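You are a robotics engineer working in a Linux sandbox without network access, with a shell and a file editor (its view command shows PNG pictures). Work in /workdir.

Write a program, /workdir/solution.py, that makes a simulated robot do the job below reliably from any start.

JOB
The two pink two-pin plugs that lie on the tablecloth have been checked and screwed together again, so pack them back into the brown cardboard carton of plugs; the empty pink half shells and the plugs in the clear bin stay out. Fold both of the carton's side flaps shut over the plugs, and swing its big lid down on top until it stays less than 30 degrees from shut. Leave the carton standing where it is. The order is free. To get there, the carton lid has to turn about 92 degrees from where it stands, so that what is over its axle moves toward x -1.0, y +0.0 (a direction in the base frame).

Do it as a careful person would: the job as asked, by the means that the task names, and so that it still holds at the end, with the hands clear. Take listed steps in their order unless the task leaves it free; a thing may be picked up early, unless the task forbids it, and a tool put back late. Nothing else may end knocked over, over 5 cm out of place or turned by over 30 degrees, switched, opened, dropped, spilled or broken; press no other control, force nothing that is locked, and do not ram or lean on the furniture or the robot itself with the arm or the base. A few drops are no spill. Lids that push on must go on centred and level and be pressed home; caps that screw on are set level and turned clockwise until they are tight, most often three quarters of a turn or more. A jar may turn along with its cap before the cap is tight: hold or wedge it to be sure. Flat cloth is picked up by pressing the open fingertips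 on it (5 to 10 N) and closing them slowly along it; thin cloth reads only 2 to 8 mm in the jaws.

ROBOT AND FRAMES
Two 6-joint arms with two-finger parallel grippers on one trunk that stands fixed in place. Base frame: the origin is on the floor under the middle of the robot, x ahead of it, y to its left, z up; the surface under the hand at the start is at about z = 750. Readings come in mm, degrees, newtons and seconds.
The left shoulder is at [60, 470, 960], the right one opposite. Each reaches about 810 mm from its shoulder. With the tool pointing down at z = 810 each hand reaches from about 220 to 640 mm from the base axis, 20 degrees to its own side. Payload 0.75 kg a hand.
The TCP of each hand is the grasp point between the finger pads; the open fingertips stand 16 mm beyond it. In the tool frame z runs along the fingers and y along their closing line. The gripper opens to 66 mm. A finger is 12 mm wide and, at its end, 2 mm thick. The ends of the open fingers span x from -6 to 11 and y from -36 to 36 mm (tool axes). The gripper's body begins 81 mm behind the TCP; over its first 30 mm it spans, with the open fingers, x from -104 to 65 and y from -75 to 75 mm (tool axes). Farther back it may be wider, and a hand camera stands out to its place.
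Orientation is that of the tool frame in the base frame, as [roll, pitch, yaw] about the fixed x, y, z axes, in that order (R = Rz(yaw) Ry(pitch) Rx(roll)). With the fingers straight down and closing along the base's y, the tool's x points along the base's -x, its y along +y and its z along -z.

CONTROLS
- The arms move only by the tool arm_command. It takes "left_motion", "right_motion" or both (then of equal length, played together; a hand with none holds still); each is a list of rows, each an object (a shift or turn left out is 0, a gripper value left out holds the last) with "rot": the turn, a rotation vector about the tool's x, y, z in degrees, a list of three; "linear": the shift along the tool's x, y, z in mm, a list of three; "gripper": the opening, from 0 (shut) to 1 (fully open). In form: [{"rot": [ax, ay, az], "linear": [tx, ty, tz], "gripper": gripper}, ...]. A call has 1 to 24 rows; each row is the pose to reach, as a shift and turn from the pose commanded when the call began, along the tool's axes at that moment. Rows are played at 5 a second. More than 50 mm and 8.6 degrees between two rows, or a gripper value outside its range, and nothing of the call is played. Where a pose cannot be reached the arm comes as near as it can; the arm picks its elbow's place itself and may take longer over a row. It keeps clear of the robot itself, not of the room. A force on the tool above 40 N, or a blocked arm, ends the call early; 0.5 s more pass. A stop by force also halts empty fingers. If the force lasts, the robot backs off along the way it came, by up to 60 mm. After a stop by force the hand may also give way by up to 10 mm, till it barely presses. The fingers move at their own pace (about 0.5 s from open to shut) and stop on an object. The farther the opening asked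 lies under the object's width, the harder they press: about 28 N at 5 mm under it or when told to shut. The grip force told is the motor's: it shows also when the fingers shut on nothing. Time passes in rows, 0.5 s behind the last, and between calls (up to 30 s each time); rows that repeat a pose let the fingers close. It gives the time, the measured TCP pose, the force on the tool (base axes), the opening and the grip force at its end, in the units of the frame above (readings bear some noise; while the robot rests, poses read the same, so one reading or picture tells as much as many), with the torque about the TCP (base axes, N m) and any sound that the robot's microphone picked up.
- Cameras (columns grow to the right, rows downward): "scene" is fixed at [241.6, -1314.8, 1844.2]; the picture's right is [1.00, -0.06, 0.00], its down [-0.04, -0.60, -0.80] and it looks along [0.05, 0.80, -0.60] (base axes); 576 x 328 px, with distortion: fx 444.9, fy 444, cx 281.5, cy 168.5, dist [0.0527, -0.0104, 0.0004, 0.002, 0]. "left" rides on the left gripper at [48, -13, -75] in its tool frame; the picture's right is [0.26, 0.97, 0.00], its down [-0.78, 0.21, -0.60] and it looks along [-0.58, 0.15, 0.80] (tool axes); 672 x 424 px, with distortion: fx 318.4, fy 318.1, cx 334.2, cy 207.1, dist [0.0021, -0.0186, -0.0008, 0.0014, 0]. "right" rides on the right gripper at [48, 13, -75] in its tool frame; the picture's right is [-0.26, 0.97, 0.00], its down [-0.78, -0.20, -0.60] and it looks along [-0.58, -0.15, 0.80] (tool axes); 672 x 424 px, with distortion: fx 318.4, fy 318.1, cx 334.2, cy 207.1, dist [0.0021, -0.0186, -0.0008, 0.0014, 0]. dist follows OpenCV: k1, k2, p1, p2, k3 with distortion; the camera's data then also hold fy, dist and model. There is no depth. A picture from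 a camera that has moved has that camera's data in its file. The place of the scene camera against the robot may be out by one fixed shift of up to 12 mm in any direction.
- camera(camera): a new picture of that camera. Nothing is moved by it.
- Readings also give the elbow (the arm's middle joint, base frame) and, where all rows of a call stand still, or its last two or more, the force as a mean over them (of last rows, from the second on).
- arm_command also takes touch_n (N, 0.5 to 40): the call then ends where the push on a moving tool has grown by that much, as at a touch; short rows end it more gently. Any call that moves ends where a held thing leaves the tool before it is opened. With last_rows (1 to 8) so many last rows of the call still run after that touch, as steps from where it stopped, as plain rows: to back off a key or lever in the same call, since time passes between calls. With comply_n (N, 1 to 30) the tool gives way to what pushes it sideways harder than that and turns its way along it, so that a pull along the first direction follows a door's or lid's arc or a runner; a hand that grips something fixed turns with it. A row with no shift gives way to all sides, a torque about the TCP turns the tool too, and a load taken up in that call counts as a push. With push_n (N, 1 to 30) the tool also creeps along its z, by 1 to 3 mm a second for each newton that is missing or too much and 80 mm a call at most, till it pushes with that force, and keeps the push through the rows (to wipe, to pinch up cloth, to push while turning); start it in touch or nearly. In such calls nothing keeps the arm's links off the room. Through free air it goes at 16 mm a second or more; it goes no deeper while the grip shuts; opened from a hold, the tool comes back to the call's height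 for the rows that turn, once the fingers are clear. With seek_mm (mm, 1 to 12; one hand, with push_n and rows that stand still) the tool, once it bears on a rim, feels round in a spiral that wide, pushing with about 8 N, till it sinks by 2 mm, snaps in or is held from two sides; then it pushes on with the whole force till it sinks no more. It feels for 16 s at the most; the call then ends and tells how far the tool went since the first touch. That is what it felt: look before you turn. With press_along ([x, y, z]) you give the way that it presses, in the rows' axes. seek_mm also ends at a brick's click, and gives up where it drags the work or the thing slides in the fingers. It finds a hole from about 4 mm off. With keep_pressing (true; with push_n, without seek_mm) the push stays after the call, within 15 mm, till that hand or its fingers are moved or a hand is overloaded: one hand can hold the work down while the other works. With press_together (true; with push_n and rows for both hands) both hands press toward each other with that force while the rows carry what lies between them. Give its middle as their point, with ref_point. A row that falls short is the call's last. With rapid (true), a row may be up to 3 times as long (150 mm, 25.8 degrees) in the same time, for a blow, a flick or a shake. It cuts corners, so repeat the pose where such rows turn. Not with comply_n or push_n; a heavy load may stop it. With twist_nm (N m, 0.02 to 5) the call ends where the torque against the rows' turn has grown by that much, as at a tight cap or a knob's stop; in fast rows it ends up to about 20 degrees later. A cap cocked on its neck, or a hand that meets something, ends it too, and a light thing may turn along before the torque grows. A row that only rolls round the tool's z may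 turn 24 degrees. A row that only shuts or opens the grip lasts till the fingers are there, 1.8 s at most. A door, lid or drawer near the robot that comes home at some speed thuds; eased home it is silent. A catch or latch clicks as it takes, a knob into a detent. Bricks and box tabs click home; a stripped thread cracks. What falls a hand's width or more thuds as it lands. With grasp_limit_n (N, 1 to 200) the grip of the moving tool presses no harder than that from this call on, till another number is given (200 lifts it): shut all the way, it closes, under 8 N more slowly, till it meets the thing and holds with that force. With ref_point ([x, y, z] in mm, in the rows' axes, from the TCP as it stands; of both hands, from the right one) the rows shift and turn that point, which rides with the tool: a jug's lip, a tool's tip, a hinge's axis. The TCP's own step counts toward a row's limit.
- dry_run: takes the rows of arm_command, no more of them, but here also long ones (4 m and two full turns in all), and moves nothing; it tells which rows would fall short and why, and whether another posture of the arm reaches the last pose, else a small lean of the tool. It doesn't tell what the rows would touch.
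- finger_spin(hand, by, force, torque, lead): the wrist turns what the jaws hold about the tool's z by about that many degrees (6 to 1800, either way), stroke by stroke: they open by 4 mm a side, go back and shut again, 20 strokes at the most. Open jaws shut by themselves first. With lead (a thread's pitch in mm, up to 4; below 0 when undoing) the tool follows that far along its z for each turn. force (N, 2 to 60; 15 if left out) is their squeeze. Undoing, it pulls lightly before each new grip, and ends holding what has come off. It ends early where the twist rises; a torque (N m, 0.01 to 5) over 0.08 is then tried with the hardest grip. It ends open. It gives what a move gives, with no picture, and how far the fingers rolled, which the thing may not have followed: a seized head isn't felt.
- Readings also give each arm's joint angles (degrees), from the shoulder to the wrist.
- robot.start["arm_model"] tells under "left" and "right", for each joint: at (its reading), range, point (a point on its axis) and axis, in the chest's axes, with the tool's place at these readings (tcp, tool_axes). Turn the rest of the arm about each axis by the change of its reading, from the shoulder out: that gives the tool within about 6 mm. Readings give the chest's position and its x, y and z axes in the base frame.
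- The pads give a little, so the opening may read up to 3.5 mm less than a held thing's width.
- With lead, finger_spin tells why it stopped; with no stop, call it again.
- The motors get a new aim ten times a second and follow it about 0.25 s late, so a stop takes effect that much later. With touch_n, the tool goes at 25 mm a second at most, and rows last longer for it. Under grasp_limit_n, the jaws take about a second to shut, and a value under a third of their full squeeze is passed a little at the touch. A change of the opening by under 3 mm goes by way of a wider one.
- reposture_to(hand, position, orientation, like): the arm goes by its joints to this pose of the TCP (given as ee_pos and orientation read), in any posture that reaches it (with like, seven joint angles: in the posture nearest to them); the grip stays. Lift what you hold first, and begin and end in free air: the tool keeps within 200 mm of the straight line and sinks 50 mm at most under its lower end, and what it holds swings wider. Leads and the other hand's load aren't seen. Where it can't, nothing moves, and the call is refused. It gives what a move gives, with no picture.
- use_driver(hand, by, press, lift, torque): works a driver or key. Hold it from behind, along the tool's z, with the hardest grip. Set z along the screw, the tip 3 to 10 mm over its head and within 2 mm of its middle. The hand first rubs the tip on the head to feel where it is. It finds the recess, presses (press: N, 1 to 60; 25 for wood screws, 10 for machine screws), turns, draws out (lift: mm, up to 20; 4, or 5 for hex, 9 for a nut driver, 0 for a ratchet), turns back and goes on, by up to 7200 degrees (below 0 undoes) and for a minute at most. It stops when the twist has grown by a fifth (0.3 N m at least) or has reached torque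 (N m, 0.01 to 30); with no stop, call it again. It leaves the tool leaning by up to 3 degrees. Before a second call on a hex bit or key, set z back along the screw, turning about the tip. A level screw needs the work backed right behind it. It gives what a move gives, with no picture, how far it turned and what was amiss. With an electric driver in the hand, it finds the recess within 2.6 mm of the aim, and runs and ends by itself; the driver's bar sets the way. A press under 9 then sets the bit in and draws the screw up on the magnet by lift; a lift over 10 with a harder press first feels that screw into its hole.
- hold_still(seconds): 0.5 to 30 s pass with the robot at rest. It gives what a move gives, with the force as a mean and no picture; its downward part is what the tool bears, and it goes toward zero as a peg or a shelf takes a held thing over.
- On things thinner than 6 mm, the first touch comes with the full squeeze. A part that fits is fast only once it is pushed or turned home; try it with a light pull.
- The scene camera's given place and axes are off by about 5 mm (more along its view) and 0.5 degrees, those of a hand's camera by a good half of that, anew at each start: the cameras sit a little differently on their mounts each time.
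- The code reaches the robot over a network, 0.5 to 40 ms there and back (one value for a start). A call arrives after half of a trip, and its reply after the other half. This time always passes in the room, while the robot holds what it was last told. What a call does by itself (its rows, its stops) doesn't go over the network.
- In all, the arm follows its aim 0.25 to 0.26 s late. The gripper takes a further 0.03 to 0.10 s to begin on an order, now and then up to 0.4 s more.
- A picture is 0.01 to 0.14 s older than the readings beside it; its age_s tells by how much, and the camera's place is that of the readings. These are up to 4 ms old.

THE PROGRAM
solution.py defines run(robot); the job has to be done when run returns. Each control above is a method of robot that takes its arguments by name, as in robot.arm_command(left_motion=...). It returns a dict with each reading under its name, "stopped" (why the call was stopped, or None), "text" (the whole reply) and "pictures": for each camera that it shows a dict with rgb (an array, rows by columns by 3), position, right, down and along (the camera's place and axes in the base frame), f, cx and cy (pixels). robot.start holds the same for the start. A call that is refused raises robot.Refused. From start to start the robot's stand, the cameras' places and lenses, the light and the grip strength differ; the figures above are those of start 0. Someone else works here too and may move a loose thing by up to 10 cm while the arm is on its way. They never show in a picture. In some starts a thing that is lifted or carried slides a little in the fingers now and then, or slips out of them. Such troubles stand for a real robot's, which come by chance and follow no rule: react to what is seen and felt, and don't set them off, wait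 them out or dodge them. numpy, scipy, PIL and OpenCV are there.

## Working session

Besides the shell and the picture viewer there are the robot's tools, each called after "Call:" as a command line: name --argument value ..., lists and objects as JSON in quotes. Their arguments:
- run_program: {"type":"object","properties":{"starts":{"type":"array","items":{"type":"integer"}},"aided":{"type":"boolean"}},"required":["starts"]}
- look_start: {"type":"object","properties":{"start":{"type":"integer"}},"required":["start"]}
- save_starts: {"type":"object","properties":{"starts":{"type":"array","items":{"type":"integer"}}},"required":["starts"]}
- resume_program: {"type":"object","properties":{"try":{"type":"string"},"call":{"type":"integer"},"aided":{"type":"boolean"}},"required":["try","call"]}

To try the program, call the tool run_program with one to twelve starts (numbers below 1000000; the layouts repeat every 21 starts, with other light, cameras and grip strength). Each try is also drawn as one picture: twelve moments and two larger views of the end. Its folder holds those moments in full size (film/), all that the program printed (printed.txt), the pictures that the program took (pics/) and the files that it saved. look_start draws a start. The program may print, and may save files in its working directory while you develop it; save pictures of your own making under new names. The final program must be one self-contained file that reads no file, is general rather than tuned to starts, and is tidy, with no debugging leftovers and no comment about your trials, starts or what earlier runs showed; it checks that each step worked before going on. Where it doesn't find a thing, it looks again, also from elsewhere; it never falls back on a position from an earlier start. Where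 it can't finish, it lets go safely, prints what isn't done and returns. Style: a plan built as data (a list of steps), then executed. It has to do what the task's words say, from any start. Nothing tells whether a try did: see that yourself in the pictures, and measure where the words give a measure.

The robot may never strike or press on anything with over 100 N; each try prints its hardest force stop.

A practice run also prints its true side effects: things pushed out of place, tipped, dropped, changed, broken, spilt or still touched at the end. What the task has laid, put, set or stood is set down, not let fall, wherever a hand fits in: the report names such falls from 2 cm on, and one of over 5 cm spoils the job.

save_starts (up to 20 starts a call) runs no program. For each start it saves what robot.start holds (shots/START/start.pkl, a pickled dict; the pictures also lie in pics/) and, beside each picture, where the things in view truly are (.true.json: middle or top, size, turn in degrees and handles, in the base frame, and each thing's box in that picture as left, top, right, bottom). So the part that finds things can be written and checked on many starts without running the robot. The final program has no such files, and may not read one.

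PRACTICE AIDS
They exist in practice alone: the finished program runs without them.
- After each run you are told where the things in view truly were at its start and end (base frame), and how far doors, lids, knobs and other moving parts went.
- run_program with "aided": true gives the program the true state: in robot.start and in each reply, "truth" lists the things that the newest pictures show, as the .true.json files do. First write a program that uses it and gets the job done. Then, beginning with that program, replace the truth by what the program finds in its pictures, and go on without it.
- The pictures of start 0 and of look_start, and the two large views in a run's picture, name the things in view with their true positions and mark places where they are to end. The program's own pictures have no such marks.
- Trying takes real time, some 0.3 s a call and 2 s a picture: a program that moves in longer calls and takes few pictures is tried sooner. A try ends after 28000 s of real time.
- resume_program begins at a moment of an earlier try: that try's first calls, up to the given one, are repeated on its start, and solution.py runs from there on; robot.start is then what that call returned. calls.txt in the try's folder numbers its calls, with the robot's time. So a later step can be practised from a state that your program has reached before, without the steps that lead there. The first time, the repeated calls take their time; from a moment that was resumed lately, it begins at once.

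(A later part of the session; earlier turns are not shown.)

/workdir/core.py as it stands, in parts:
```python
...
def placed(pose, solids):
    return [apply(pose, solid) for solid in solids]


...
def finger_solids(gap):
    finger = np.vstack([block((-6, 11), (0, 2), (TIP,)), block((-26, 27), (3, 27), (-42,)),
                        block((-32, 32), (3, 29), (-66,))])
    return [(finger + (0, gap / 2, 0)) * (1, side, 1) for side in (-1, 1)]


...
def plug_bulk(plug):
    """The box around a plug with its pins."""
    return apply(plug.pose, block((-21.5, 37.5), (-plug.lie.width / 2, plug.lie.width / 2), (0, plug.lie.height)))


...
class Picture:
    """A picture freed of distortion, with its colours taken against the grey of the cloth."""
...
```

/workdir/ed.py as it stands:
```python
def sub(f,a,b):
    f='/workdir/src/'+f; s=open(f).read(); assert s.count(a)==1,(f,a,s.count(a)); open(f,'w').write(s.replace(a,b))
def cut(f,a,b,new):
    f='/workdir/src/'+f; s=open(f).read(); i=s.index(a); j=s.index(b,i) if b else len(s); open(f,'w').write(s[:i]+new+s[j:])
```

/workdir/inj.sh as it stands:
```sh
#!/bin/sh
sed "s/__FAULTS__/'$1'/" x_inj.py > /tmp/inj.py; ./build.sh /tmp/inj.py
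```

```bash
cd /workdir; cat src/p2_vision.py
```

```text
# ---------------------------------------------------------------- vision

# An image in which the wanted thing is bright and hidden pixels are NaN, and the 3 x 4 matrix that projects into it.
Sight = namedtuple("Sight", "image lens")
Fit = namedtuple("Fit", "values information share count")


def project(lens, points):
    pixels = points @ lens[:, :3].T + lens[:, 3]
    return pixels[..., :2] / np.maximum(pixels[..., 2:], 4)


def sample(image, pixels):
    pixels = np.clip(pixels, -9, 9999).astype(np.float32)
    return cv2.remap(image, pixels, None, cv2.INTER_LINEAR, borderValue=np.nan)


def disc(size):
    return cv2.getStructuringElement(cv2.MORPH_ELLIPSE, (size, size))


def silhouette(lens, solids, shape):
    mask = np.zeros(shape, np.uint8)
    for solid in solids:
        cv2.fillConvexPoly(mask, cv2.convexHull(np.round(project(lens, solid) * 8).astype(np.int32)), 1, shift=3)
    return mask


class Picture:
    """A picture freed of distortion, with its colours taken against the grey of the cloth."""

    def __init__(self, data, hiding=()):
        self.reading = from_axes([data["right"], data["down"], data["along"]], data["position"])
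        self.matrix = np.array([[data["f"], 0, data["cx"]], [0, data.get("fy", data["f"]), data["cy"]], [0, 0, 1]])
        height, width = data["rgb"].shape[:2]
        source, _ = cv2.initUndistortRectifyMap(self.matrix, np.array(data.get("dist", np.zeros(5)), float), None,
                                                self.matrix, (width, height), cv2.CV_32FC2)
        rgb = cv2.remap(data["rgb"].astype(np.float32), source, None, cv2.INTER_LINEAR,
                        borderMode=cv2.BORDER_REPLICATE)
        hidden = cv2.dilate(silhouette(self.lens(np.eye(4)), hiding, (height, width)), disc(25)) > 0
        self.hidden = hidden | (source < 0).any(2) | (source > (width - 1, height - 1)).any(2)
        red, self.green, blue = cv2.split(cv2.GaussianBlur(rgb, (0, 0), 0.6) + 8)
        redness, yellowness = np.log(red / self.green), np.log(self.green / blue)
        grey = ~self.hidden & (yellowness <= np.percentile(yellowness[~self.hidden], 45))
        self.redness = redness - np.median(redness[grey])
        self.yellowness = yellowness - np.median(yellowness[grey])

    def lens(self, camera):
        return self.matrix @ inv(camera)[:3]

    def sight(self, image, camera):
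        return Sight(np.where(self.hidden, np.nan, image).astype(np.float32), self.lens(camera))

    def muted(self):
        """1 for colours as dull as cardboard, 0 for a vivid yellow or orange."""
        return np.clip((1 - self.yellowness - np.maximum(self.redness - 0.3, 0)) / 0.28, 0, 1)

    def card_area(self, camera):
        return self.sight(np.clip((self.yellowness - 0.12) / 0.14, 0, 1) * self.muted(), camera)

    def card_edges(self, camera):
        """Like card_area, but linear in the light, so that a blurred edge stays in its place."""
        return self.sight(self.green * (1 - np.exp(-self.yellowness)) / 100 * self.muted(), camera)

    def pale_from_above(self, camera, centre, span, hiding):
        """A map, at 1 mm a pixel, of the pale patches that are broader than the cloth's pattern."""
        lens = self.lens(camera)
        light = self.sight(np.log(self.green) + self.redness, camera).image
        light[cv2.dilate(silhouette(lens, hiding, light.shape), disc(5)) > 0] = np.nan
        steps = np.arange(-span, span)
        light = sample(light, project(lens, np.dstack(np.meshgrid(steps, steps, [0])) + centre))
        hidden = np.isnan(light)
        light[hidden] = 0 if hidden.all() else np.median(light[~hidden])
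        light = cv2.morphologyEx(light, cv2.MORPH_OPEN, disc(9))
        cloth = cv2.medianBlur(np.clip(light * 40, 0, 255).astype(np.uint8), 85) / 40
        to_map = inv(lens @ shift(*(centre - (span, span, 0)))[:, [0, 1, 3]])
        return Sight(np.where(hidden, np.nan, light - cloth).astype(np.float32), 100 * to_map @ lens)

    def added_pink(self, camera, carton):
        """The points in the carton's frame, one a square mm, where pink shows beyond the row along the front wall."""
        lens = self.lens(camera) @ carton
        grid = np.dstack(np.meshgrid(np.arange(-35, 50), np.arange(-84, 85), [ROW_TOP + 12]))
        pixels = project(lens, grid)
        row = block((-HALF_DEPTH, ROW_BACK + 3), (-HALF_WIDTH, HALF_WIDTH), (ROW_TOP - 16, ROW_TOP))
        on_row = sample(silhouette(lens, [row], self.hidden.shape).astype(np.float32), pixels) > 0
        yellowness = sample(self.sight(self.yellowness, camera).image, pixels)
        limit = (np.nanpercentile(yellowness[on_row], 20) + np.nanmedian(yellowness[~on_row])) / 2
        pink = ((yellowness < limit) & ~on_row).astype(np.uint8)
        return grid[cv2.morphologyEx(pink, cv2.MORPH_OPEN, np.ones((11, 3), np.uint8)) > 0]


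def outline(lens, solids, spacing):
    """Points along the solids' silhouette, as weights on their corners, and the outward normals there."""
    pixels = project(lens, np.vstack(solids))
    corner = np.eye(len(pixels))
    weights, normals, hulls, first = [], [], [], 0
    for solid in solids:
        ring = cv2.convexHull(pixels[first:first + len(solid)].astype(np.float32), returnPoints=False).ravel() + first
        first += len(solid)
        sides = pixels[np.roll(ring, -1)] - pixels[ring]
        lengths = norm(sides, axis=1) + 1e-9
        outward = sides[:, ::-1] * (1, -1) / lengths[:, None]
        hulls.append((outward, (outward * pixels[ring]).sum(1)))
        for a, b, normal, length in zip(ring, np.roll(ring, -1), outward, lengths):
            count = min(round(length / spacing), 80)
            share = (np.arange(count)[:, None] + 0.5) / max(count, 1)
            weights.append((1 - share) * corner[a] + share * corner[b])
            normals.append(np.tile(normal, (count, 1)))
    weights, normals = np.vstack(weights), np.vstack(normals)

    def covered(offset):
        points = weights @ pixels + offset * normals
        return np.any([(points @ outward.T < levels).all(1) for outward, levels in hulls], 0)

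    keep = covered(-2.5) & ~covered(1) & ~covered(2.5)
    return weights[keep], normals[keep]


def sweep(sight, shapes, centre, span, step, yaws):
    """The most contrast that the shapes' outlines show, standing upright near a centre, and the pose that gives it."""
    scale = np.ptp(project(sight.lens, centre + block((0, 1), (0, 1), (0,))), axis=0).max()
    margin = float(np.clip(step * scale, 2, 14))
    image = cv2.GaussianBlur(sight.image, (2 * int(margin / 2) + 1,) * 2, margin / 2)
    steps = np.arange(-(span // step), span // step + 1) * step
    offsets = block(steps, steps, (0,))
    best = (-np.inf, None)
    for yaw in yaws:
        scores = np.zeros(len(offsets))
        for shape in shapes:
            solids = placed(upright(*centre, yaw), shape)
            weights, normals = outline(sight.lens, solids, 1.5 * margin)
            if len(weights):
                pixels = project(sight.lens, weights @ np.vstack(solids) + offsets[:, None])
                contrast = sample(image, pixels - margin * normals) - sample(image, pixels + margin * normals)
                scores += np.nan_to_num(contrast).mean(1) / len(shapes)
        if scores.max() > best[0]:
            best = (scores.max(), upright(*(centre + offsets[scores.argmax()]), yaw))
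    return best


def nearest_edges(image, points, normals, reach):
    """How far along each normal the image steps down from bright to dark, and by how much."""
    along = np.arange(-reach - 3, reach + 3.1, 0.5)
    pixels = points[:, None] + along[:, None] * normals[:, None]
    across = normals[:, None, ::-1] * (1.5, -1.5)
    profile = np.mean([sample(image, pixels + side * across) for side in (-1, 0, 1)], 0)
    drop = np.nan_to_num(-6 * ndimage.gaussian_filter1d(profile, 2.4, axis=1, order=1, truncate=2.5))
    peak = np.clip((drop * np.exp(-0.5 * (along / reach) ** 2) * (abs(along) <= reach)).argmax(1), 1, len(along) - 2)
    before, at, after = [drop[np.arange(len(points)), peak + i] for i in (-1, 0, 1)]
    return along[peak] + 0.25 * np.clip((before - after) / np.minimum(before - 2 * at + after, -1e-6), -2, 2), at


def fit_outline(sight, model, spread, reaches, faintest):
    """The model's values that lay its outline on the image's edges, and the share of the outline that they meet."""
    spread = np.array(spread, float)
    values = np.zeros(len(spread))
    for reach in reaches:
        weights, normals = outline(sight.lens, model(values), 4)

        def pixels(trial):
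            return project(sight.lens, weights @ np.vstack(model(trial)))

        seen = np.isfinite(sample(sight.image, pixels(values)[None])[0]) if len(weights) else []
        if sum(seen) < 12:
            return Fit(values, None, 0, 0)
        weights, normals = weights[seen], normals[seen]
        offsets, strength = nearest_edges(sight.image, pixels(values), normals, reach)
        jacobian = slopes(lambda trial: (pixels(trial) * normals).sum(1), values)
        trust = np.clip(strength / faintest - 0.5, 0, 1)
        change = np.zeros(len(spread))
        for _ in range(6):
            weight = trust / (1 + ((offsets - jacobian @ change) / (0.3 * reach)) ** 2) / max(1.5, reach / 2) ** 2
            information = jacobian.T @ (jacobian * weight[:, None])
            change = np.linalg.solve(information + np.diag(spread ** -2),
                                     jacobian.T @ (weight * offsets) - values / spread ** 2)
        values = values + change
    met = (trust > 0.5) & (abs(offsets - jacobian @ change) < 1.5)
    return Fit(values, information, met.mean(), met.sum())


def scan_hinge(sight, carton, angles, hinge):
    """The least angle of one hinged part that explains the cardboard in the picture."""
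    evidence = np.nan_to_num(sight.image - 0.5)
    trials = np.arange(0, 140, 3.0)
    scores = []
    for angle in trials:
        solids = placed(carton, carton_solids(np.where(np.arange(3) == hinge, angle, angles)))
        scores.append((silhouette(sight.lens, solids, evidence.shape) * evidence).sum())
    return trials[np.argmax(np.array(scores) - trials)]


def pins_show(redness, plug):
    """From -1 to 1: how far the brass of the pins shows where this plug would have them in view."""
    pixels = project(redness.lens, apply(plug.pose, plug.lie.pins))[None]
    body = cv2.dilate(silhouette(redness.lens, placed(plug.pose, plug.lie.solids), redness.image.shape), disc(5))
    in_view = sample(body.astype(np.float32), pixels) == 0
    return np.mean(in_view * np.nan_to_num(np.clip(sample(redness.image, pixels) / 0.06 - 1, -1, 1)))


def match_plug(pale, redness, near):
    """How well a plug explains a pale patch, and that plug. Its sides may be lit or dark; its top is always lit."""
    matches = []
    for lie, doubt in ((FLAT, 0), (ON_EDGE, 0.04)):
        shapes = lie.solids, [solid[solid[:, 2] > lie.height / 2] for solid in lie.solids]
        _, rough = sweep(pale, shapes, near, 18, 3, range(0, 360, 12))
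        for end in (0, 180):
            yaws = np.degrees(np.arctan2(rough[1, 0], rough[0, 0])) + end + np.arange(-10, 11, 2)
            contrast, pose = sweep(pale, shapes, rough[:3, 3], 7, 1, yaws)
            matches.append((contrast - doubt + 0.2 * pins_show(redness, Plug(pose, lie)), Plug(pose, lie)))
    return max(matches, key=lambda match: match[0])


def find_plugs(picture, camera, centre, span, hiding):
    """What looks like a plug on the cloth around a centre, each with how well it matches."""
    pale, lens = picture.pale_from_above(camera, centre + (0, 0, FLAT.height), span, hiding)
    redness = picture.sight(picture.redness, camera)
    patches = cv2.morphologyEx((pale > 0.35).astype(np.uint8), cv2.MORPH_OPEN, disc(13))
    count, labels, stats, middles = cv2.connectedComponentsWithStats(patches)
    found = []
    for label in range(1, count):
        if 400 < stats[label, cv2.CC_STAT_AREA] < 4000:
            level = float(np.percentile(pale[labels == label], 70))
            near = centre + (*(middles[label] - span), 0)
            found.append(match_plug(Sight(np.clip(pale / level, 0, 1), lens), redness, near))
    return found
```

```bash
cd /workdir; cat src/p3_arm.py; cat src/p5_steps.py
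```

```text
# ---------------------------------------------------------------- the arms

DEAD_BAND = np.array([0.2, 0.85, 0.47, 0.15, 0.2, 0.2])   # how far friction leaves each joint behind its aim
SAG = np.array([0, -0.2, 0.08, 0, 0, 0])                  # and where the middle of that band lies
BENT = 28             # with a straighter elbow, friction reads as a large force on the tool


class Arm:
    """One arm. Its joints here: azimuth, shoulder lift, elbow bend, forearm roll, wrist bend, hand roll."""

    def __init__(self, start, name):
        self.name = name
        self.side = 1 if name == "left" else -1
        model, chest = start["arm_model"][name], from_axes(start["chest axes"], start["chest position"])
        self.used = [i for i, axis in enumerate(model["axis"]) if norm(axis) > 0.5]
        _, self.shoulder, elbow, _, wrist, _ = apply(chest, model["point"])[self.used]
        tool = chest @ from_axes(model["tool_axes"], model["tcp"])
        self.links = norm(elbow - self.shoulder), norm(wrist - elbow), norm(tool[:3, 3] - wrist)
        joints = self.inverse(tool)
        axes = slopes(lambda trial: twist(self.forward(trial) @ inv(self.forward(joints)))[:3], joints)
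        self.signs = np.sign((axes.T * (np.array(model["axis"])[self.used] @ chest[:3, :3].T)).sum(1))
        self.zeros = joints - self.signs * np.array(model["at"])[self.used]
        ends = self.zeros + self.signs * np.array(model["range"])[self.used].T
        self.lowest = np.maximum(ends.min(0) + 4, (-180, -180, 0, -120, 15, -180))
        self.highest = np.minimum(ends.max(0) - 4, (180, 180, 140, 120, 180, 180))
        self.read(start)
        self.aim = self.joints
        data = start["pictures"][name]
        self.mount = inv(self.forward(self.joints)) @ from_axes([data["right"], data["down"], data["along"]],
                                                                data["position"])
        self.held = self.taken_from = None

    def read(self, reply):
        self.joints = self.zeros + self.signs * np.array(reply[self.name + "_joint angles"])[self.used]
        self.gap = reply[self.name + "_finger_gap"]
        self.upward_force = reply[self.name + "_force"][2]

    def forward(self, joints):
        azimuth, lift, bend, roll, wrist, spin = joints
        upper, fore, hand = self.links
        return (upright(*self.shoulder, azimuth) @ turn(y=-lift) @ shift(upper) @ turn(y=bend) @ shift(fore)
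                @ turn(x=roll) @ turn(y=wrist) @ turn(x=spin) @ shift(hand) @ turn(y=90))

    def inverse(self, tool):
        """The joints for a tool pose; the elbow is straight where the pose is too far."""
        upper, fore, hand = self.links
        x, y, z = apply(tool, (0, 0, -hand)) - self.shoulder
        bend = np.arccos(np.clip((x * x + y * y + z * z - upper ** 2 - fore ** 2) / (2 * upper * fore), -1, 1))
        lift = np.arctan2(z, np.hypot(x, y)) + np.arctan2(fore * np.sin(bend), upper + fore * np.cos(bend))
        azimuth, lift, bend = np.degrees([np.arctan2(y, x), lift, bend])
        rest = turn(y=lift - bend) @ turn(z=-azimuth) @ tool @ turn(y=-90)
        wrist = np.arctan2(rest[1, 0], -rest[2, 0]), np.arccos(rest[0, 0]), np.arctan2(rest[0, 1], rest[0, 2])
        return np.r_[azimuth, lift, bend, np.degrees(wrist)]

    def allows(self, joints, least_bend=12):
        return bool(joints[2] >= least_bend and np.all((joints >= self.lowest) & (joints <= self.highest)))

    def aims_along(self, path):
        """Aims that lead the joints along a path in spite of their friction."""
        aims, before, lead = [], self.joints, np.clip(self.aim - self.joints + SAG, -DEAD_BAND, DEAD_BAND)
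        for joints in path:
            lead = np.where(abs(joints - before) > 0.02, np.sign(joints - before) * DEAD_BAND, lead)
            aims.append(joints + lead - SAG)
            before = joints
        return aims

    def between(self, start, end, step):
        """Joint places from start (left out) to end, the tool going at most one step or 6 degrees at a time."""
        marks = [self.forward(joints) for joints in np.linspace(start, end, 5)]
        distance, angle = np.max([apart(*pair) for pair in zip(marks, marks[1:])], 0) * 4
        return list(np.linspace(start, end, int(max(distance / step, angle / 6)) + 2)[1:])


# ---------------------------------------------------------------- what is believed about carton and cameras

class Belief:
    """A Kalman filter over the carton's pose, each camera's misplacement and each arm's joint offsets."""
    CARTON = slice(0, 4)
    MOUNT = {"scene": slice(4, 10), "left": slice(10, 16), "right": slice(16, 22)}
    OFFSETS = {"left": slice(22, 28), "right": slice(28, 34)}
    WOBBLE = np.diag([0.2] * 3 + [0.9] * 3) ** 2
    PUSHED = np.diag([100, 100, 0, 20] + [0] * 30) ** 2

    def __init__(self, arms, middle):
        self.arms = arms
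        self.state = np.r_[middle[:2], TABLE, np.zeros(31)]
        self.covariance = np.diag([300, 300, 3, 20] + [0.6] * 3 + [9] * 3 + ([0.3] * 3 + [2.5, 2.5, 4.5]) * 2
                                  + [1, 0.7, 0.7, 2.5, 2, 3.5] * 2) ** 2
        self.angles = np.full(3, float(STANDING_OPEN))

    @property
    def carton(self):
        return upright(*self.state[self.CARTON])

    def offsets(self, arm):
        return self.state[self.OFFSETS[arm.name]]

    def camera(self, name, reading, state=None):
        """Where a camera truly is, given its reading."""
        state = self.state if state is None else state
        if name in self.arms:
            arm = self.arms[name]
            reading = arm.forward(arm.joints + state[self.OFFSETS[name]]) @ inv(arm.forward(arm.joints)) @ reading
        return reading @ nudge(state[self.MOUNT[name]])

    def weigh(self, name, reading, seen, noise, covariance):
        """State, covariance and surprise after a camera has seen the carton at a pose in its own frame."""
        def miss(trial):
            return twist(inv(self.camera(name, reading, trial)) @ upright(*trial[self.CARTON]) @ inv(seen))

        state = self.state
        for _ in range(4):
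            jacobian = slopes(miss, state)
            error = jacobian @ (state - self.state) - miss(state)
            sharpness = inv(jacobian @ covariance @ jacobian.T + noise + self.WOBBLE)
            gain = covariance @ jacobian.T @ sharpness
            state = self.state + gain @ error
        return state, covariance - gain @ jacobian @ covariance, error @ sharpness @ error

    def see(self, name, picture, span, worked=None, learn=True):
        """Look for the carton in a picture. Returns "still", "moved", or None if it is not made out."""
        camera = self.camera(name, picture.reading)
        area, angles = picture.card_area(camera), self.angles.copy()
        *place, yaw = self.state[self.CARTON]
        if worked is not None:
            angles[worked] = scan_hinge(area, self.carton, angles, worked)
        _, rough = sweep(area, [carton_solids(angles)], np.array(place), span, 10, yaw + np.arange(-30, 31, 7.5))

        def in_view(values):
            return nudge(values) @ inv(camera) @ rough

        spread = np.array([6, 6, 6, 30, 30, 30] + [6 if hinge == worked else 2.5 for hinge in range(3)])
        fit = fit_outline(picture.card_edges(camera),
                          lambda values: placed(camera @ in_view(values), carton_solids(angles + values[6:])),
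                          spread, (12, 9, 7, 5, 4, 3, 3) if name in self.arms else (5, 4, 3, 3), 0.03)
        if fit.share < 0.65 or fit.count < 60:
            return None
        noise = inv(fit.information / 2 + np.diag(spread ** -2.0))[:6, :6]
        still, moved = [self.weigh(name, picture.reading, in_view(fit.values), noise, self.covariance + extra)
                        for extra in (0, self.PUSHED)]
        if moved[2] > 35:
            return None
        has_moved = still[2] - moved[2] > 20
        if learn or has_moved:
            self.state, self.covariance, _ = moved if has_moved else still
            self.angles = angles + fit.values[6:]
        return "moved" if has_moved else "still"


# ---------------------------------------------------------------- the steps

# Where to look for plugs, from the carton's middle.
SEARCH_SPOTS = [(-60, -220), (-60, 220), (-170, -60), (-170, 60), (60, -200), (60, 200),
                (-170, -260), (-170, 260), (0, -370), (0, 370)]
GRASP_AHEAD = 13      # the fingertips' place along a plug, from its middle toward the pins
SLOT_X = -25          # a packed plug's middle, over the row along the front wall


def find_carton(job):
    """Find the carton on the table, and move both hands to where they watch it."""
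    def found():
        return any(job.see_carton(name, span=400) for name in ("scene", "left", "right"))

    for ahead in (None, 250, 380):
        for arm in job.arms.values() if ahead else ():
            job.travel(arm, fingertips((ahead, arm.side * 260, TABLE + 300), -arm.side * 40))
        if found():
            for arm in job.arms.values():
                job.rest(arm)
            return
    raise Mishap("no camera shows the carton")


def gauge_arm(job, name):
    """Learn how the arm's readings are off, from views of the carton with the wrist turned differently."""
    job.study_carton(job.arms[name], WATCH_VIEWS[:1] + CLOSE_VIEWS, times=6)


def search_cloth(job):
    """Look over the cloth until plugs show, beginning where one was seen last."""
    spots = [apply(job.belief.carton, (*spot, 0)) for spot in SEARCH_SPOTS]
    for spot in [plug.pose[:3, 3] for plug in job.loose[:1]] + spots:
        arm = min(job.arms.values(), key=lambda arm: norm(spot - arm.shoulder))
        for _ in job.tour(arm, job.viewpoints(arm, spot, CLOTH_VIEWS, 0.15)[:1]):
            job.loose = job.see_plugs(arm, spot, 250)
            if job.loose:
                return job.loose
    return []


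def grasp_options(job, plug):
    """Ways to take a plug by its sides: look from behind, stand over it, close on it."""
    for arm, flip, lean, tilt, gap in product(job.arms.values(), (0, 180), (20, 12, 26, 0, -10, -20), (0, -10, 10),
                                              (OPEN, plug.lie.width + 22, plug.lie.width + 12)):
        point = GRASP_AHEAD + (lean - 18) / 4, 0, 3 + max(lean / 5, -lean / 10)
        grasp = plug.pose @ fingertips(point, flip, lean, tilt)
        cost = abs(lean - 20) / 8 + abs(tilt) / 2 + (OPEN - gap) / 8 + flip / 90
        yield Option(cost, arm, [grasp @ shift(25, 0, -80), shift(z=30) @ grasp, grasp], gap)


def pick_up(job):
    """Take a loose plug, after a last look at it from just above. Returns the arm that holds it."""
    plug = job.loose[0]
    for _ in range(ATTEMPTS):
        option = job.choose(grasp_options(job, plug), job.obstacles(plugs=job.loose[1:]))
        arm = option.arm
        job.visit(arm, option.poses[0])
        planned, seen = plug, job.see_plugs(arm, plug.pose[:3, 3], 110)
        if not seen or apart(planned.pose, seen[0].pose)[0] > 45:
            raise Mishap("the plug is not where it was")
        plug = job.loose[0] = seen[0]
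        distance, angle = apart(planned.pose, plug.pose)
        if distance < 10 and angle < 12 and plug.lie is planned.lie:
            break
    else:
        raise Mishap("the plug is not made out clearly")
    _, above, grasp = [plug.pose @ inv(planned.pose) @ pose for pose in option.poses]
    if option.gap < OPEN:
        job.grip(arm, option.gap)
    job.line(arm, [above], 15)
    job.settle(arm, above)
    job.line(arm, [shift(z=14) @ grasp], 7)
    friction = arm.upward_force
    job.line(arm, [grasp], 4)
    if job.tool(arm)[2, 3] > grasp[2, 3] + 7:
        job.line(arm, [above], 10)
        raise Mishap("the fingers came down on something")
    if arm.upward_force > friction + 5:      # pressed on the cloth, the fingers would drag as they shut
        job.line(arm, [shift(z=2) @ job.tool(arm)], 4)
    job.grip(arm, 0)
    if not -6 < arm.gap - plug.lie.width < 3:
        job.grip(arm, option.gap)
        job.line(arm, [above], 10)
        raise Mishap("the fingers did not close on the plug's sides")
    in_hand = inv(job.tool(arm)) @ job.loose.pop(0).pose
    arm.held = Plug(shift(y=-in_hand[1, 3]) @ in_hand, plug.lie)
    arm.taken_from = grasp
    job.line(arm, [above], 10)
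    return arm


def packing_options(job, arm, slot):
    """Ways to lay the held plug on the row: come in over the front wall, stand over the place, go down."""
    for y in range(-48, 49, 4):
        crowding = max(0, 32 - np.min(abs(job.packed[:, 1] - y), initial=32))
        for back, yaw, ahead, aside in product((0, 3, 8, 14), (0, 180), (0, 5, 10, -7, 16, 24),
                                               (0, 6, -6, 12, -12, 22, -22)):
            lying = shift(SLOT_X + back, y, ROW_TOP) @ turn(x=aside) @ turn(y=-ahead) @ turn(z=yaw)
            sunk = ROW_TOP - apply(lying, np.vstack(arm.held.lie.solids))[:, 2].min()
            tool = job.belief.carton @ shift(z=sunk) @ lying @ inv(arm.held.pose)
            cost = abs(y - slot) / 3 + crowding * 1.5 + back / 2.5 + abs(ahead) / 5 + abs(aside) / 6 + yaw / 60
            poses = [shift(-50, 0, 72) @ tool, shift(z=60) @ tool, shift(z=30) @ tool, tool]
            yield Option(cost, arm, poses, arm.held.lie.width + 9)


def set_down(job, arm, slot):
    """Lay the held plug on the row in the carton and draw the fingers out."""
    option = job.approach(lambda: job.choose(packing_options(job, arm, slot), job.obstacles(), enough=7))
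    _, above, _, down = option.poses
    job.line(arm, [above], 15)
    job.settle(arm, above)
    job.line(arm, [shift(z=-3) @ down], 7)
    if job.tool(arm)[2, 3] > down[2, 3] + 22:
        job.line(arm, [above], 10)
        raise Mishap("the plug came down on something")
    arm.held = None
    job.unconfirmed += 1
    job.grip(arm, option.gap)
    job.line(arm, [above], 10)


def pack_plug(job, slot):
    """Move one plug from the cloth into the carton and see it there. One that has slipped may have fallen in."""
    if not (job.unconfirmed and job.see_packed()):
        holding = [arm for arm in job.arms.values() if arm.held]
        if holding or search_cloth(job):
            set_down(job, holding[0] if holding else pick_up(job), slot)
            if not job.see_packed():
                raise Mishap("the plug does not show in the carton")
        elif job.unconfirmed:
            print("A plug left the fingers over the carton and is not on the cloth, so it is taken to lie inside.")
        else:
            raise Mishap("no loose plug is to be seen")
    job.unconfirmed -= 1


def folding_options(job, flap):
    """Ways to push a flap in from outside with shut fingers and to press it down."""
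    side = FLAP_SIDE[flap]
    stroke = [(-45, 75), (-45, 30), (15, 25), (28, 12), (28, -6)]      # inside the hinge, above the rim
    for arm, x, ahead, inward in product(job.arms.values(), (-9, -20, -30), (8, 18, 0), (15, 25, 35)):
        poses = [job.belief.carton @ fingertips((x, side * (HALF_WIDTH - inside), RIM + above), -side * 90, ahead,
                                                -side * inward) for inside, above in stroke]
        yield Option(abs(x + 9) / 8 + abs(ahead - 8) / 8 + (inward - 15) / 6 + 20 * (arm.side != side), arm, poses, 0)


def fold_flap(job, flap):
    """Fold one side flap down; the fingertips must meet it at the height of the rim."""
    option = job.approach(lambda: job.choose(folding_options(job, flap), job.obstacles(slice(LID, LID + 1)), enough=20))
    arm = option.arm
    job.line(arm, option.poses[1:2], 12)
    job.line(arm, option.poses[2:-1], 6)
    job.line(arm, option.poses[-1:], 1.5)
    pressed_to = apply(inv(job.belief.carton) @ job.tool(arm), (0, 0, TIP))[2] - RIM
    job.belief.angles[flap] = 0
    job.line(arm, [shift(z=60) @ option.poses[-1]], 12)
    job.rest(arm)
    job.study_carton(arm, WATCH_VIEWS + CLOSE_VIEWS, worked=flap)
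    if pressed_to > 9 or job.belief.angles[flap] > 25:
        raise Mishap("the flap is not down")


def shutting_options(job):
    """Ways to reach behind the lid with shut fingers and to follow its arc down."""
    start = max(job.belief.angles[LID], 60) + 20
    for arm, y, ahead, inward in product(job.arms.values(), (50, 65, 30), (5, 15, 25), (35, 45, 55)):
        radius = 85 if arm.side > 0 else 80
        poses = [job.belief.carton @ fingertips(on_lid(angle, radius, arm.side * y, -4), -arm.side * 90, ahead,
                                                -arm.side * inward) for angle in np.linspace(start, 8, 14)]
        above = shift(0, arm.side * 25, 60) @ poses[0]
        far = norm(poses[0][:3, 3] - arm.shoulder)
        yield Option(abs(y - 50) / 10 + (ahead - 5) / 5 + (inward - 35) / 6 + far / 40, arm, [above] + poses, 0)


def shut_lid(job):
    """Swing the lid down onto the flaps, then measure its angle in a picture."""
    option = job.approach(lambda: job.choose(shutting_options(job), job.obstacles(slice(LID))))
    arm = option.arm
    job.line(arm, option.poses[1:2], 12)
    job.line(arm, option.poses[2:-2], 7)
    job.line(arm, option.poses[-2:], 3)
    job.belief.angles[LID] = 15
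    job.line(arm, [shift(z=60) @ option.poses[-1]], 12)
    job.rest(arm)
    job.study_carton(arm, WATCH_VIEWS + CLOSE_VIEWS, worked=LID)
    if job.belief.angles[LID] > 24:
        raise Mishap(f"the lid stands {job.belief.angles[LID]:.0f} degrees open")


def withdraw(job):
    """Set down a plug that is still held where it was taken from, and move both hands clear."""
    for arm in job.arms.values():
        if arm.held:
            above = shift(z=40) @ arm.taken_from
            job.visit(arm, above)
            job.line(arm, [arm.taken_from], 7)
            arm.held = None
            job.grip(arm, OPEN)
            job.line(arm, [above], 10)
    for arm in job.arms.values():
        job.rest(arm)


Step = namedtuple("Step", "name action arguments")
PLAN = [
    Step("find the carton", find_carton, ()),
    Step("gauge the left arm", gauge_arm, ("left",)),
    Step("gauge the right arm", gauge_arm, ("right",)),
    Step("pack the first plug", pack_plug, (24,)),
    Step("pack the second plug", pack_plug, (-28,)),
    Step("fold the narrow flap", fold_flap, (NARROW,)),
    Step("fold the wide flap", fold_flap, (WIDE,)),
    Step("shut the lid", shut_lid, ()),
    Step("move the hands clear", withdraw, ()),
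]


def carry_out(job, step):
    """Try a step until it has worked, a few times at most."""
    job.failed = []
    for _ in range(ATTEMPTS + 2):
        job.chosen = []
        try:
            step.action(job, *step.arguments)
            return True
        except (Mishap, job.robot.Refused) as problem:
            print(f"{step.name}: {problem}")
            job.failed += job.chosen
    return False


def run(robot):
    job = Job(robot)
    for number, step in enumerate(PLAN):
        if not carry_out(job, step):
            carry_out(job, PLAN[-1])
            print("Not done:", ", ".join(step.name for step in PLAN[number:-1] or [step]))
            return
    print("Done: both plugs are packed, the flaps are folded and the lid is shut.")
```

```bash
cd /workdir; cat src/p4_job.py
```

```text
# ---------------------------------------------------------------- moving and looking

# Ways to look at a thing: distance, then yaw, lean ahead and lean inward of the hand.
CLOSE_VIEWS = [(300, 45, 0, 5), (300, 105, -15, 32), (250, 110, 32, -12), (250, -15, 32, 0), (250, -15, -15, 32),
               (250, -15, 32, 32), (340, 65, 5, 20), (380, 45, 15, 20)]
WATCH_VIEWS = [(430, 60, 5, 12), (430, 45, 15, 20), (380, 45, 0, 5), (480, 60, 15, 25)]
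CLOTH_VIEWS = [(380, 20, 0, 0), (380, 45, 10, 10), (380, 90, 0, 0)]
Option = namedtuple("Option", "cost arm poses gap")


class Job:
    """The robot, and what it knows about the things on the table."""

    def __init__(self, robot):
        self.robot = robot
        self.arms = {name: Arm(robot.start, name) for name in ("right", "left")}
        self.belief = Belief(self.arms, (400, 0))
        self.loose = []                   # plugs seen on the cloth
        self.packed = np.empty((0, 3))    # where packed plugs show in the carton, in its frame
        self.unconfirmed = 0              # plugs that left the fingers over the carton and have not been seen since
        self.chosen, self.failed = [], []      # end poses of the options picked in this attempt, and in failed ones

    def other(self, arm):
        return self.arms["left" if arm.name == "right" else "right"]

    def tool(self, arm):
        return arm.forward(arm.joints + self.belief.offsets(arm))

    def joints_for(self, arm, tool):
        return arm.inverse(tool) - self.belief.offsets(arm)

    def obstacles(self, parts=slice(None), plugs=None):
        """Points on the carton's parts and on the loose plugs."""
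        points = [apply(self.belief.carton, panel_points(part)) for part in carton_parts(self.belief.angles)[parts]]
        return np.vstack(points + [box_points(plug_bulk(plug)) for plug in (self.loose if plugs is None else plugs)])

    def hulls(self, arm, gap):
        return hand_hulls(round(gap)) + ([ConvexHull(plug_bulk(arm.held)).equations] if arm.held else [])

    def choose(self, options, obstacles, enough=12):
        """The option within reach that best weighs its cost against the room that it leaves around the hand."""
        best, best_score = None, -np.inf
        for option in sorted(options, key=lambda option: option.cost):
            if enough - option.cost <= best_score:
                break
            joints = [self.joints_for(option.arm, pose) for pose in option.poses]
            if all(map(option.arm.allows, joints)):
                hulls = self.hulls(option.arm, option.gap)
                free = min(room(pose, hulls, obstacles) for pose in option.poses)
                stretch = max(0, BENT - min(each[2] for each in joints))
                has_failed = any(max(apart(option.poses[-1], pose)) < 7 for pose in self.failed)
                score = min(free, enough) - option.cost - 0.15 * stretch - 8 * has_failed
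                if free > 0 and score > best_score:
                    best, best_score = option, score
        if best is None:
            raise Mishap("there is no way within reach that leaves room for the hand")
        self.chosen = [best.poses[-1]]
        return best

    def command(self, arm, rows, aim):
        """Play rows that end at an aim. Returns why the arm did not get there, or None."""
        reply = self.robot.arm_command(**{arm.name + "_motion": rows})
        for each in self.arms.values():
            each.read(reply)
        arm.aim = aim
        if reply["stopped"] or apart(arm.forward(arm.joints), arm.forward(aim))[0] > 45:
            arm.aim = arm.joints
            return reply["stopped"] or "it fell short"
        return None

    def play(self, arm, aims):
        """Send the arm through these aims, and make sure that it followed and still has its load."""
        steps = [arm.aim]
        for aim in aims + aims[-1:]:
            steps += arm.between(steps[-1], aim, 42)
        for first in range(1, len(steps), 24):
            part = steps[first:first + 24]
            rows = [twist(inv(arm.forward(arm.aim)) @ arm.forward(aim)).tolist() for aim in part]
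            halt = self.command(arm, [{"rot": row[:3], "linear": row[3:]} for row in rows], part[-1])
            if arm.held and halt:
                self.grip(arm, 0)
            if arm.held and arm.gap < arm.held.lie.width / 2:
                arm.held = None
                x, y, _ = apply(inv(self.belief.carton), self.tool(arm)[:3, 3])
                self.unconfirmed += abs(x) < HALF_DEPTH + 60 and abs(y) < HALF_WIDTH + 60
                raise Mishap("the plug slipped out of the fingers")
            if halt:
                raise Mishap(f"the {arm.name} arm was halted: {halt}")

    def grip(self, arm, gap):
        """Move the fingers; a stop by force halts them and relieves the hand, so they are then told once more."""
        for _ in range(2):
            if not self.command(arm, [{"gripper": gap / OPEN}] * 2, arm.aim):
                return

    def line(self, arm, poses, step):
        """Move the tool straight from pose to pose."""
        path, before = [], self.tool(arm)
        for pose in poses:
            change = twist(inv(before) @ pose)
            count = int(max(norm(change[3:]) / step, norm(change[:3]) / 5)) + 1
            path += [self.joints_for(arm, before @ nudge(change * (i + 1) / count)) for i in range(count)]
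            before = pose
        self.play(arm, arm.aims_along(path))

    def settle(self, arm, pose):
        """Take out what friction has left of the way to a pose."""
        joints = self.joints_for(arm, pose)
        for _ in range(2):
            if apart(self.tool(arm), pose)[0] > 1.5:
                error = joints - arm.joints
                lead = np.sign(error) * np.maximum(DEAD_BAND, np.sign(error) * (arm.aim - arm.joints + SAG))
                self.play(arm, [np.where(abs(error) > 0.08, joints + lead - SAG, arm.aim)])

    def travel(self, arm, pose):
        """Swing the arm to a pose, lifting it at either end as far as it takes to clear everything."""
        goal = self.joints_for(arm, pose)
        obstacles, hulls = self.obstacles(), self.hulls(arm, arm.gap)
        ends = np.array([self.tool(arm)[:3, 3], pose[:3, 3]])

        def free(joints):
            tool = arm.forward(joints + self.belief.offsets(arm))
            near_an_end = max(0, 25 - norm(ends - tool[:3, 3], axis=1).min() / 2)
            return min(room(tool, hulls, obstacles), tool[2, 3] - self.belief.carton[2, 3] - 45) + near_an_end

        def lifted(joints, angle):
            return np.minimum(joints + angle * np.array([0, 1, 0, 0, 1, 0]), np.maximum(arm.highest, joints))

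        best, most = None, -15
        routes = [[arm.joints, lifted(arm.joints, first), lifted(goal, last), goal]
                  for first, last in product((0, 5, 10, 15, 22), repeat=2)]
        for corners in sorted(routes, key=lambda route: sorted(arm.forward(joints)[2, 3] for joints in route)[::-1]):
            legs = [(start, end) for start, end in zip(corners, corners[1:]) if np.any(start != end)]
            least = min(free(joints) for start, end in legs for joints in arm.between(start, end, 20))
            if least > most:
                best, most = legs, least
            if most > 22:
                break
        if best is None:
            raise Mishap(f"there is no clear way for the {arm.name} hand")
        for start, end in best:
            self.play(arm, arm.aims_along(arm.between(start, end, 30)))
        arm.aim = arm.aim + (arm.joints - goal) / 2      # rows are relative, so a steady miss is an error of the aim

    def stand(self, arm, pose, slack):
        """Go to a pose unless the hand is about there, and open empty fingers so that they hide little."""
        if max(apart(self.tool(arm), pose)) > slack:
            self.travel(arm, pose)
        if not arm.held and arm.gap < OPEN - 4:
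            self.grip(arm, OPEN)

    def viewpoints(self, arm, target, views, above_middle=0.07):
        """The tool poses within easy reach from which the hand's camera has these views of a target."""
        poses = []
        for distance, yaw, ahead, inward in views:
            tool = fingertips((0, 0, 0), -arm.side * yaw, ahead, -arm.side * inward)
            poses.append(shift(*(target - apply(tool @ arm.mount, (0, -above_middle * distance, distance)))) @ tool)
        return [pose for pose in poses if arm.allows(self.joints_for(arm, pose), BENT)]

    def carton_viewpoints(self, arm, views):
        return self.viewpoints(arm, apply(self.belief.carton, (0, 0, RIM - 12)), views)

    def rest(self, arm):
        """Put the arm out of the other's way, where its camera watches the carton."""
        poses = self.carton_viewpoints(arm, WATCH_VIEWS) + [fingertips((300, arm.side * 300, TABLE + 270))]
        self.stand(arm, poses[0], 30)

    def visit(self, arm, pose):
        self.rest(self.other(arm))
        self.stand(arm, pose, 6)

    def tour(self, arm, poses):
        """Stop at each of these poses, passing over those that the arm does not get to."""
        for pose in poses:
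            try:
                self.visit(arm, pose)
            except Mishap as problem:
                print(f"a viewpoint is left out: {problem}")
            else:
                yield pose

    def picture(self, name):
        data = self.robot.camera(camera=name)["pictures"][name]
        if name not in self.arms:
            return Picture(data)
        arm = self.arms[name]
        return Picture(data, placed(inv(arm.mount), finger_solids(arm.gap) + ([plug_bulk(arm.held)] if arm.held else [])))

    def see_carton(self, name, span=130, **how):
        return self.belief.see(name, self.picture(name), span, **how)

    def study_carton(self, arm, views, times=1, worked=None):
        """Look at the carton from one place after another until it has been made out so many times."""
        seen = 0
        for view in views:
            for _ in self.tour(arm, self.carton_viewpoints(arm, [view])):
                seen += self.see_carton(arm.name, worked=worked) is not None
                if seen == times:
                    return
        if not seen:
            raise Mishap(f"the {arm.name} camera cannot make out the carton")

    def approach(self, plan):
        """Go to the first pose of the option that plan() picks, and plan anew if the carton was moved meanwhile."""
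        for _ in range(ATTEMPTS):
            option = plan()
            self.rest(self.other(option.arm))
            if not option.arm.held and option.arm.gap > 2:
                self.grip(option.arm, 0)
            self.travel(option.arm, option.poses[0])
            if (self.see_carton(self.other(option.arm).name, learn=False)
                    or self.see_carton("scene", learn=False)) != "moved":
                return option
        raise Mishap("the carton does not stay in its place")

    def see_plugs(self, arm, centre, span):
        """The plugs within the arms' reach that the hand's camera shows on the cloth, nearest to the centre first."""
        picture, carton = self.picture(arm.name), self.belief.carton
        centre = np.r_[centre[:2], carton[2, 3]]
        found = find_plugs(picture, self.belief.camera(arm.name, picture.reading), centre, span,
                           placed(carton, carton_solids(self.belief.angles)))
        plugs = [plug for match, plug in found if match > 0.42 and self.within_reach(plug.pose[:3, 3])]
        return sorted(plugs, key=lambda plug: norm(plug.pose[:3, 3] - centre))

    def see_packed(self):
        """Look into the carton with both hands away. True if it shows one more plug than at the last look."""
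        for arm in self.arms.values():
            self.rest(arm)
        for name in ("left", "right"):
            picture = self.picture(name)
            if self.belief.see(name, picture, 130, learn=False):
                before = len(self.packed)
                self.packed = picture.added_pink(self.belief.camera(name, picture.reading), self.belief.carton)
                return len(self.packed) > before + 200
        raise Mishap("the hands' cameras cannot make out the carton")

    def within_reach(self, point):
        return any(norm((point - arm.shoulder)[:2]) < sum(arm.links[:2]) + 25 for arm in self.arms.values())
```

```bash
cd /workdir; python3 - <<'E'
from ed import *
sub('p4_job.py','return len(self.packed) > before + 200','return len(self.packed) > before + 80')
E
cat x_inj.py; cat src/z_dev.py; cat sm.py; awk 'length>120{print FILENAME": "FNR": "length}' src/p[1-5]*.py; ls runs
```

```text
# ======================= fault injection (practice only) =======================
FAULTS=__FAULTS__
_S={}
def _rng(job):
    if 'rng' not in _S:
        _S['rng']=np.random.default_rng(int(job.robot.start['pictures']['scene']['rgb'].astype(np.int64).sum()))
        g=_S['rng'];_S['slip_at']=(int(g.integers(0,2)),float(g.uniform(0.02,1)));_S['move_at']=int(g.integers(0,2));_S['picks']=0;_S['jolt']=int(g.integers(0,5));_S['appr']=0
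    return _S['rng']
_pick=pick_up
def pick_up(job):
    g=_rng(job);n=_S['picks'];_S['picks']+=1
    if 'move' in FAULTS and n==_S['move_at']:
        stale=list(job.loose);arm=_pick(job);plug=stale[0]
        for _ in range(400):
            a=g.uniform(0,2*np.pi);d=g.uniform(40,100);yw=g.uniform(-180,180) if g.random()<0.7 else 0
            new=shift(d*np.cos(a),d*np.sin(a),0)@plug.pose@turn(z=yw);tool=new@inv(arm.held.pose)
            if all(arm.allows(job.joints_for(arm,shift(z=z)@tool),25) for z in(0,40)) and min(room(shift(z=z)@tool,job.hulls(arm,40),job.obstacles()) for z in(0,40))>6: break
        print(f'INJECT move to {new[:2,3]} yaw {_yaw(new)}')
        job.travel(arm,shift(z=40)@tool);job.line(arm,[tool],7);arm.held=None;job.grip(arm,40);job.line(arm,[shift(z=50)@tool],10)
        job.loose=stale;job.rest(arm)
    arm=_pick(job)
    if 'slide' in FAULTS:
        six=np.array([0,g.uniform(-15,15),0,g.uniform(-7,7),0,g.uniform(-9,4)]);print('INJECT slide',six)
        arm.held=Plug(nudge(six)@arm.held.pose,arm.held.lie)
    if 'slip' in FAULTS and n==_S['slip_at'][0]: _S['rows_left']=int(_S['slip_at'][1]*42)+1
    return arm
_cmd=Job.command
def _command(job,arm,rows,aim):
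    if arm.held and _S.get('rows_left'):
        if _S['rows_left']>len(rows): _S['rows_left']-=len(rows)
        else:
            n=_S.pop('rows_left');r=rows[n-1];at=arm.inverse(arm.forward(arm.aim)@nudge(r['rot']+r['linear']))
            _cmd(job,arm,rows[:n],at);print('INJECT slip at',_tip(job,arm))
            _cmd(job,arm,[{'gripper':0.6}]*2,at);_cmd(job,arm,[{'gripper':0}]*2,at)
            return 'the held thing left the tool'
    return _cmd(job,arm,rows,aim)
Job.command=_command
_appr=Job.approach
def _approach(job,plan):
    g=_rng(job);n=_S['appr'];_S['appr']+=1
    if 'carton' in FAULTS and n==_S['jolt']:
        d=np.r_[g.uniform(-60,10),g.uniform(-60,60),0,g.uniform(-10,10)];job.belief.state=job.belief.state+np.r_[d,np.zeros(30)];print('INJECT carton belief off by',d)
    return _appr(job,plan)
Job.approach=_approach


# ======================= development wrapper =======================
import pickle, traceback, time
np.set_printoptions(precision=1, suppress=True, linewidth=200)
_LOG=[]; _TXT=[]
def note(*a): _TXT.append(' '.join(str(x) for x in a))
def _truth(r):
    t=r.get('truth')
    if isinstance(t,dict): t=t.get('things',t)
    return t or []
class Spy:
    def __init__(s,robot): s.r=robot; s.start=robot.start; s.Refused=robot.Refused; s.last=robot.start; _LOG.append(('start',{},robot.start)); s.m=''
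    def __getattr__(s,name):
        def call(**kw):
            try: r=getattr(s.r,name)(**kw)
            except s.Refused as e: note('REFUSED',name,e); _LOG.append((name,kw,str(e))); raise
            _LOG.append((name,kw,r))
            if name!='camera':
                s.last=r
                odd=[l for l in r['text'].split('\n') if 'reach' in l or 'short' in l or 'sound' in l.lower() or 'heard' in l]
                if r['stopped'] or odd: note('  #%d'%(len(_LOG)-1),'STOP',r['stopped'],odd)
            t=_truth(r)
            if t:
                m=str({x['name'].replace('carton ','')[:6]:x['now'] for x in t if 'now' in x})+str([x['pivot'] for x in t if x['name']=='carton lid'])+str([(x['centre'],x['yaw'],x.get('tilt')) for x in t if x['name']=='plug cover'])
                if m!=s.m: note('      truth',m)
                s.m=m
            return r
        return call
def _wrap(cls,name,after):
    f=getattr(cls,name)
    def g(self,*a,**k):
        r=f(self,*a,**k); after(self,r,*a,**k); return r
    setattr(cls,name,g)
def _yaw(T): return round(float(np.degrees(np.arctan2(T[1,0],T[0,0]))))
def _tip(job,arm): return apply(job.tool(arm),(0,0,TIP))
def _mv(kind):
    def after(job,r,arm,p,*a):
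        p=p[-1] if isinstance(p,list) else p
        note(f'#{len(_LOG)-1} t{job.robot.last["clock"]:.0f}',kind,arm.name,'tip',_tip(job,arm),'err',job.tool(arm)[:3,3]-p[:3,3],'q',np.round(arm.joints).astype(int),'F',job.robot.last[arm.name+'_force'])
    return after
for _k in('line','settle','travel'): _wrap(Job,_k,_mv(_k))
_wrap(Job,'grip',lambda job,r,arm,gap:note(f'#{len(_LOG)-1} grip',arm.name,gap,'->',arm.gap))
_K={'sur':[]}
def _keep(name):
    f=globals()[name]
    def g(*a,**k): _K[name]=f(*a,**k); return _K[name]
    globals()[name]=g
_keep('fit_outline');_keep('find_plugs')
_wrap(Belief,'weigh',lambda B,r,*a:_K['sur'].append(r[2]))
def _sc(B,r,name,*a,**k):
    f=_K['fit_outline']
    note(f'#{len(_LOG)-1} see',name,r,f'q{f.share:.2f} n{f.count}',np.array(_K['sur']),'C',B.state[:4],'ang',B.angles,'off',B.state[B.OFFSETS[name]] if name!='scene' else '',k or '');_K['sur']=[]
    _LOG[-1][1].update(state=B.state.copy(),last=None,result=r,angles=B.angles.copy())
def _pk(p,g,*a):
    ys=np.unique(g[:,1]);note(f'#{len(_LOG)-1} pink',[(int(s[0]),int(s[-1]),int(np.isin(g[:,1],s).sum())) for s in np.split(ys,np.where(np.diff(ys)>1)[0]+1) if len(s)])
_wrap(Picture,'added_pink',_pk)
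_wrap(Belief,'see',_sc)
def _sp(job,r,arm,centre,span):
    note(f'#{len(_LOG)-1} plugs',[(round(float(c),2),p.lie.width,np.round(p.pose[:2,3]).astype(int).tolist(),_yaw(p.pose)) for c,p in _K['find_plugs']])
    _LOG[-1][1].update(state=job.belief.state.copy(),angles=job.belief.angles.copy(),centre=centre,span=span,found=[(c,p.pose,p.lie.width) for c,p in _K['find_plugs']])
_wrap(Job,'see_plugs',_sp)
def _ch(job,o,options,obstacles,**k):
    T=inv(job.belief.carton)@o.poses[-1]
    note('choose',o.arm.name,f'cost {o.cost:.1f} gap {o.gap} room {min(room(p,job.hulls(o.arm,o.gap),obstacles) for p in o.poses):.1f}','tip(C)',apply(T,(0,0,TIP)),'z',np.round(T[:3,2],2).tolist(),'bend',round(min(job.joints_for(o.arm,p)[2] for p in o.poses)))
_wrap(Job,'choose',_ch)
_carry=carry_out
def carry_out(job,step):
    note('==',step.name); return _carry(job,step)
_print=print
def print(*a): note('PRINT',*a); _print(*a)
_run=run
def run(robot):
    try: _run(Spy(robot))
    except Exception: print(traceback.format_exc()[-1500:])
    finally:
        open('notes.txt','w').write('\n'.join(_TXT)+'\n'); pickle.dump(_LOG,open('log.pkl','wb'))
import sys,re,pickle,numpy as np
for run in sys.argv[1:]:
    L=open(run+'/notes.txt').read().split('\n')
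    print('##',run)
    step=''
    last=None
    for k,l in enumerate(L):
        if l.startswith('=='): step=l[3:]
        if 'truth' in l: last=l[l.index('}')+1:]
        if l.startswith('PRINT') and 'Done' not in l: print('  ',L[k-1][:5],l[:160])
        if ('STOP' in l and not l.endswith("STOP None ['heard: thud']")) or 'REFUSED' in l or (' see ' in l and ' still ' not in l): print('  ',step,'|',l.strip()[:150])
        if l.startswith('choose') and 'pack' in step: print('    ',l[7:])
        if ' grip ' in l and 'pack' in step and '-> 6' not in l: print('    ',l,last)
        if (' plugs ' in l or ' pink ' in l) and 'PRINT' not in l: print('    ',l)
src/p4_job.py: 187: 122
003_start4
004_start4
005_start4
006_start14
006_start3
006_start4
007_start3
007_start8
008_start4
009_start3
009_start4
010_start21
010_start22
010_start23
011_start24
011_start25
011_start26
011_start27
011_start28
011_start29
011_start30
011_start31
012_start250118
012_start381902
012_start512777
012_start648230
012_start70413
012_start903551
013_start32
013_start33
013_start34
013_start35
013_start36
013_start37
014_start38
014_start39
014_start40
014_start41
014_start43
014_start44
```

```bash
cd /workdir; python3 - <<'E'
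from ed import *
sub('p4_job.py','''        return Picture(data, placed(inv(arm.mount), finger_solids(arm.gap) + ([plug_bulk(arm.held)] if arm.held else [])))''','''        in_the_way = finger_solids(arm.gap) + ([plug_bulk(arm.held)] if arm.held else [])
        return Picture(data, placed(inv(arm.mount), in_the_way))''')
E
./inj.sh "carton move"; python3 -m pyflakes core.py 2>&1 | head
```

```text
1034 core.py
python3.13: No module named pyflakes
```

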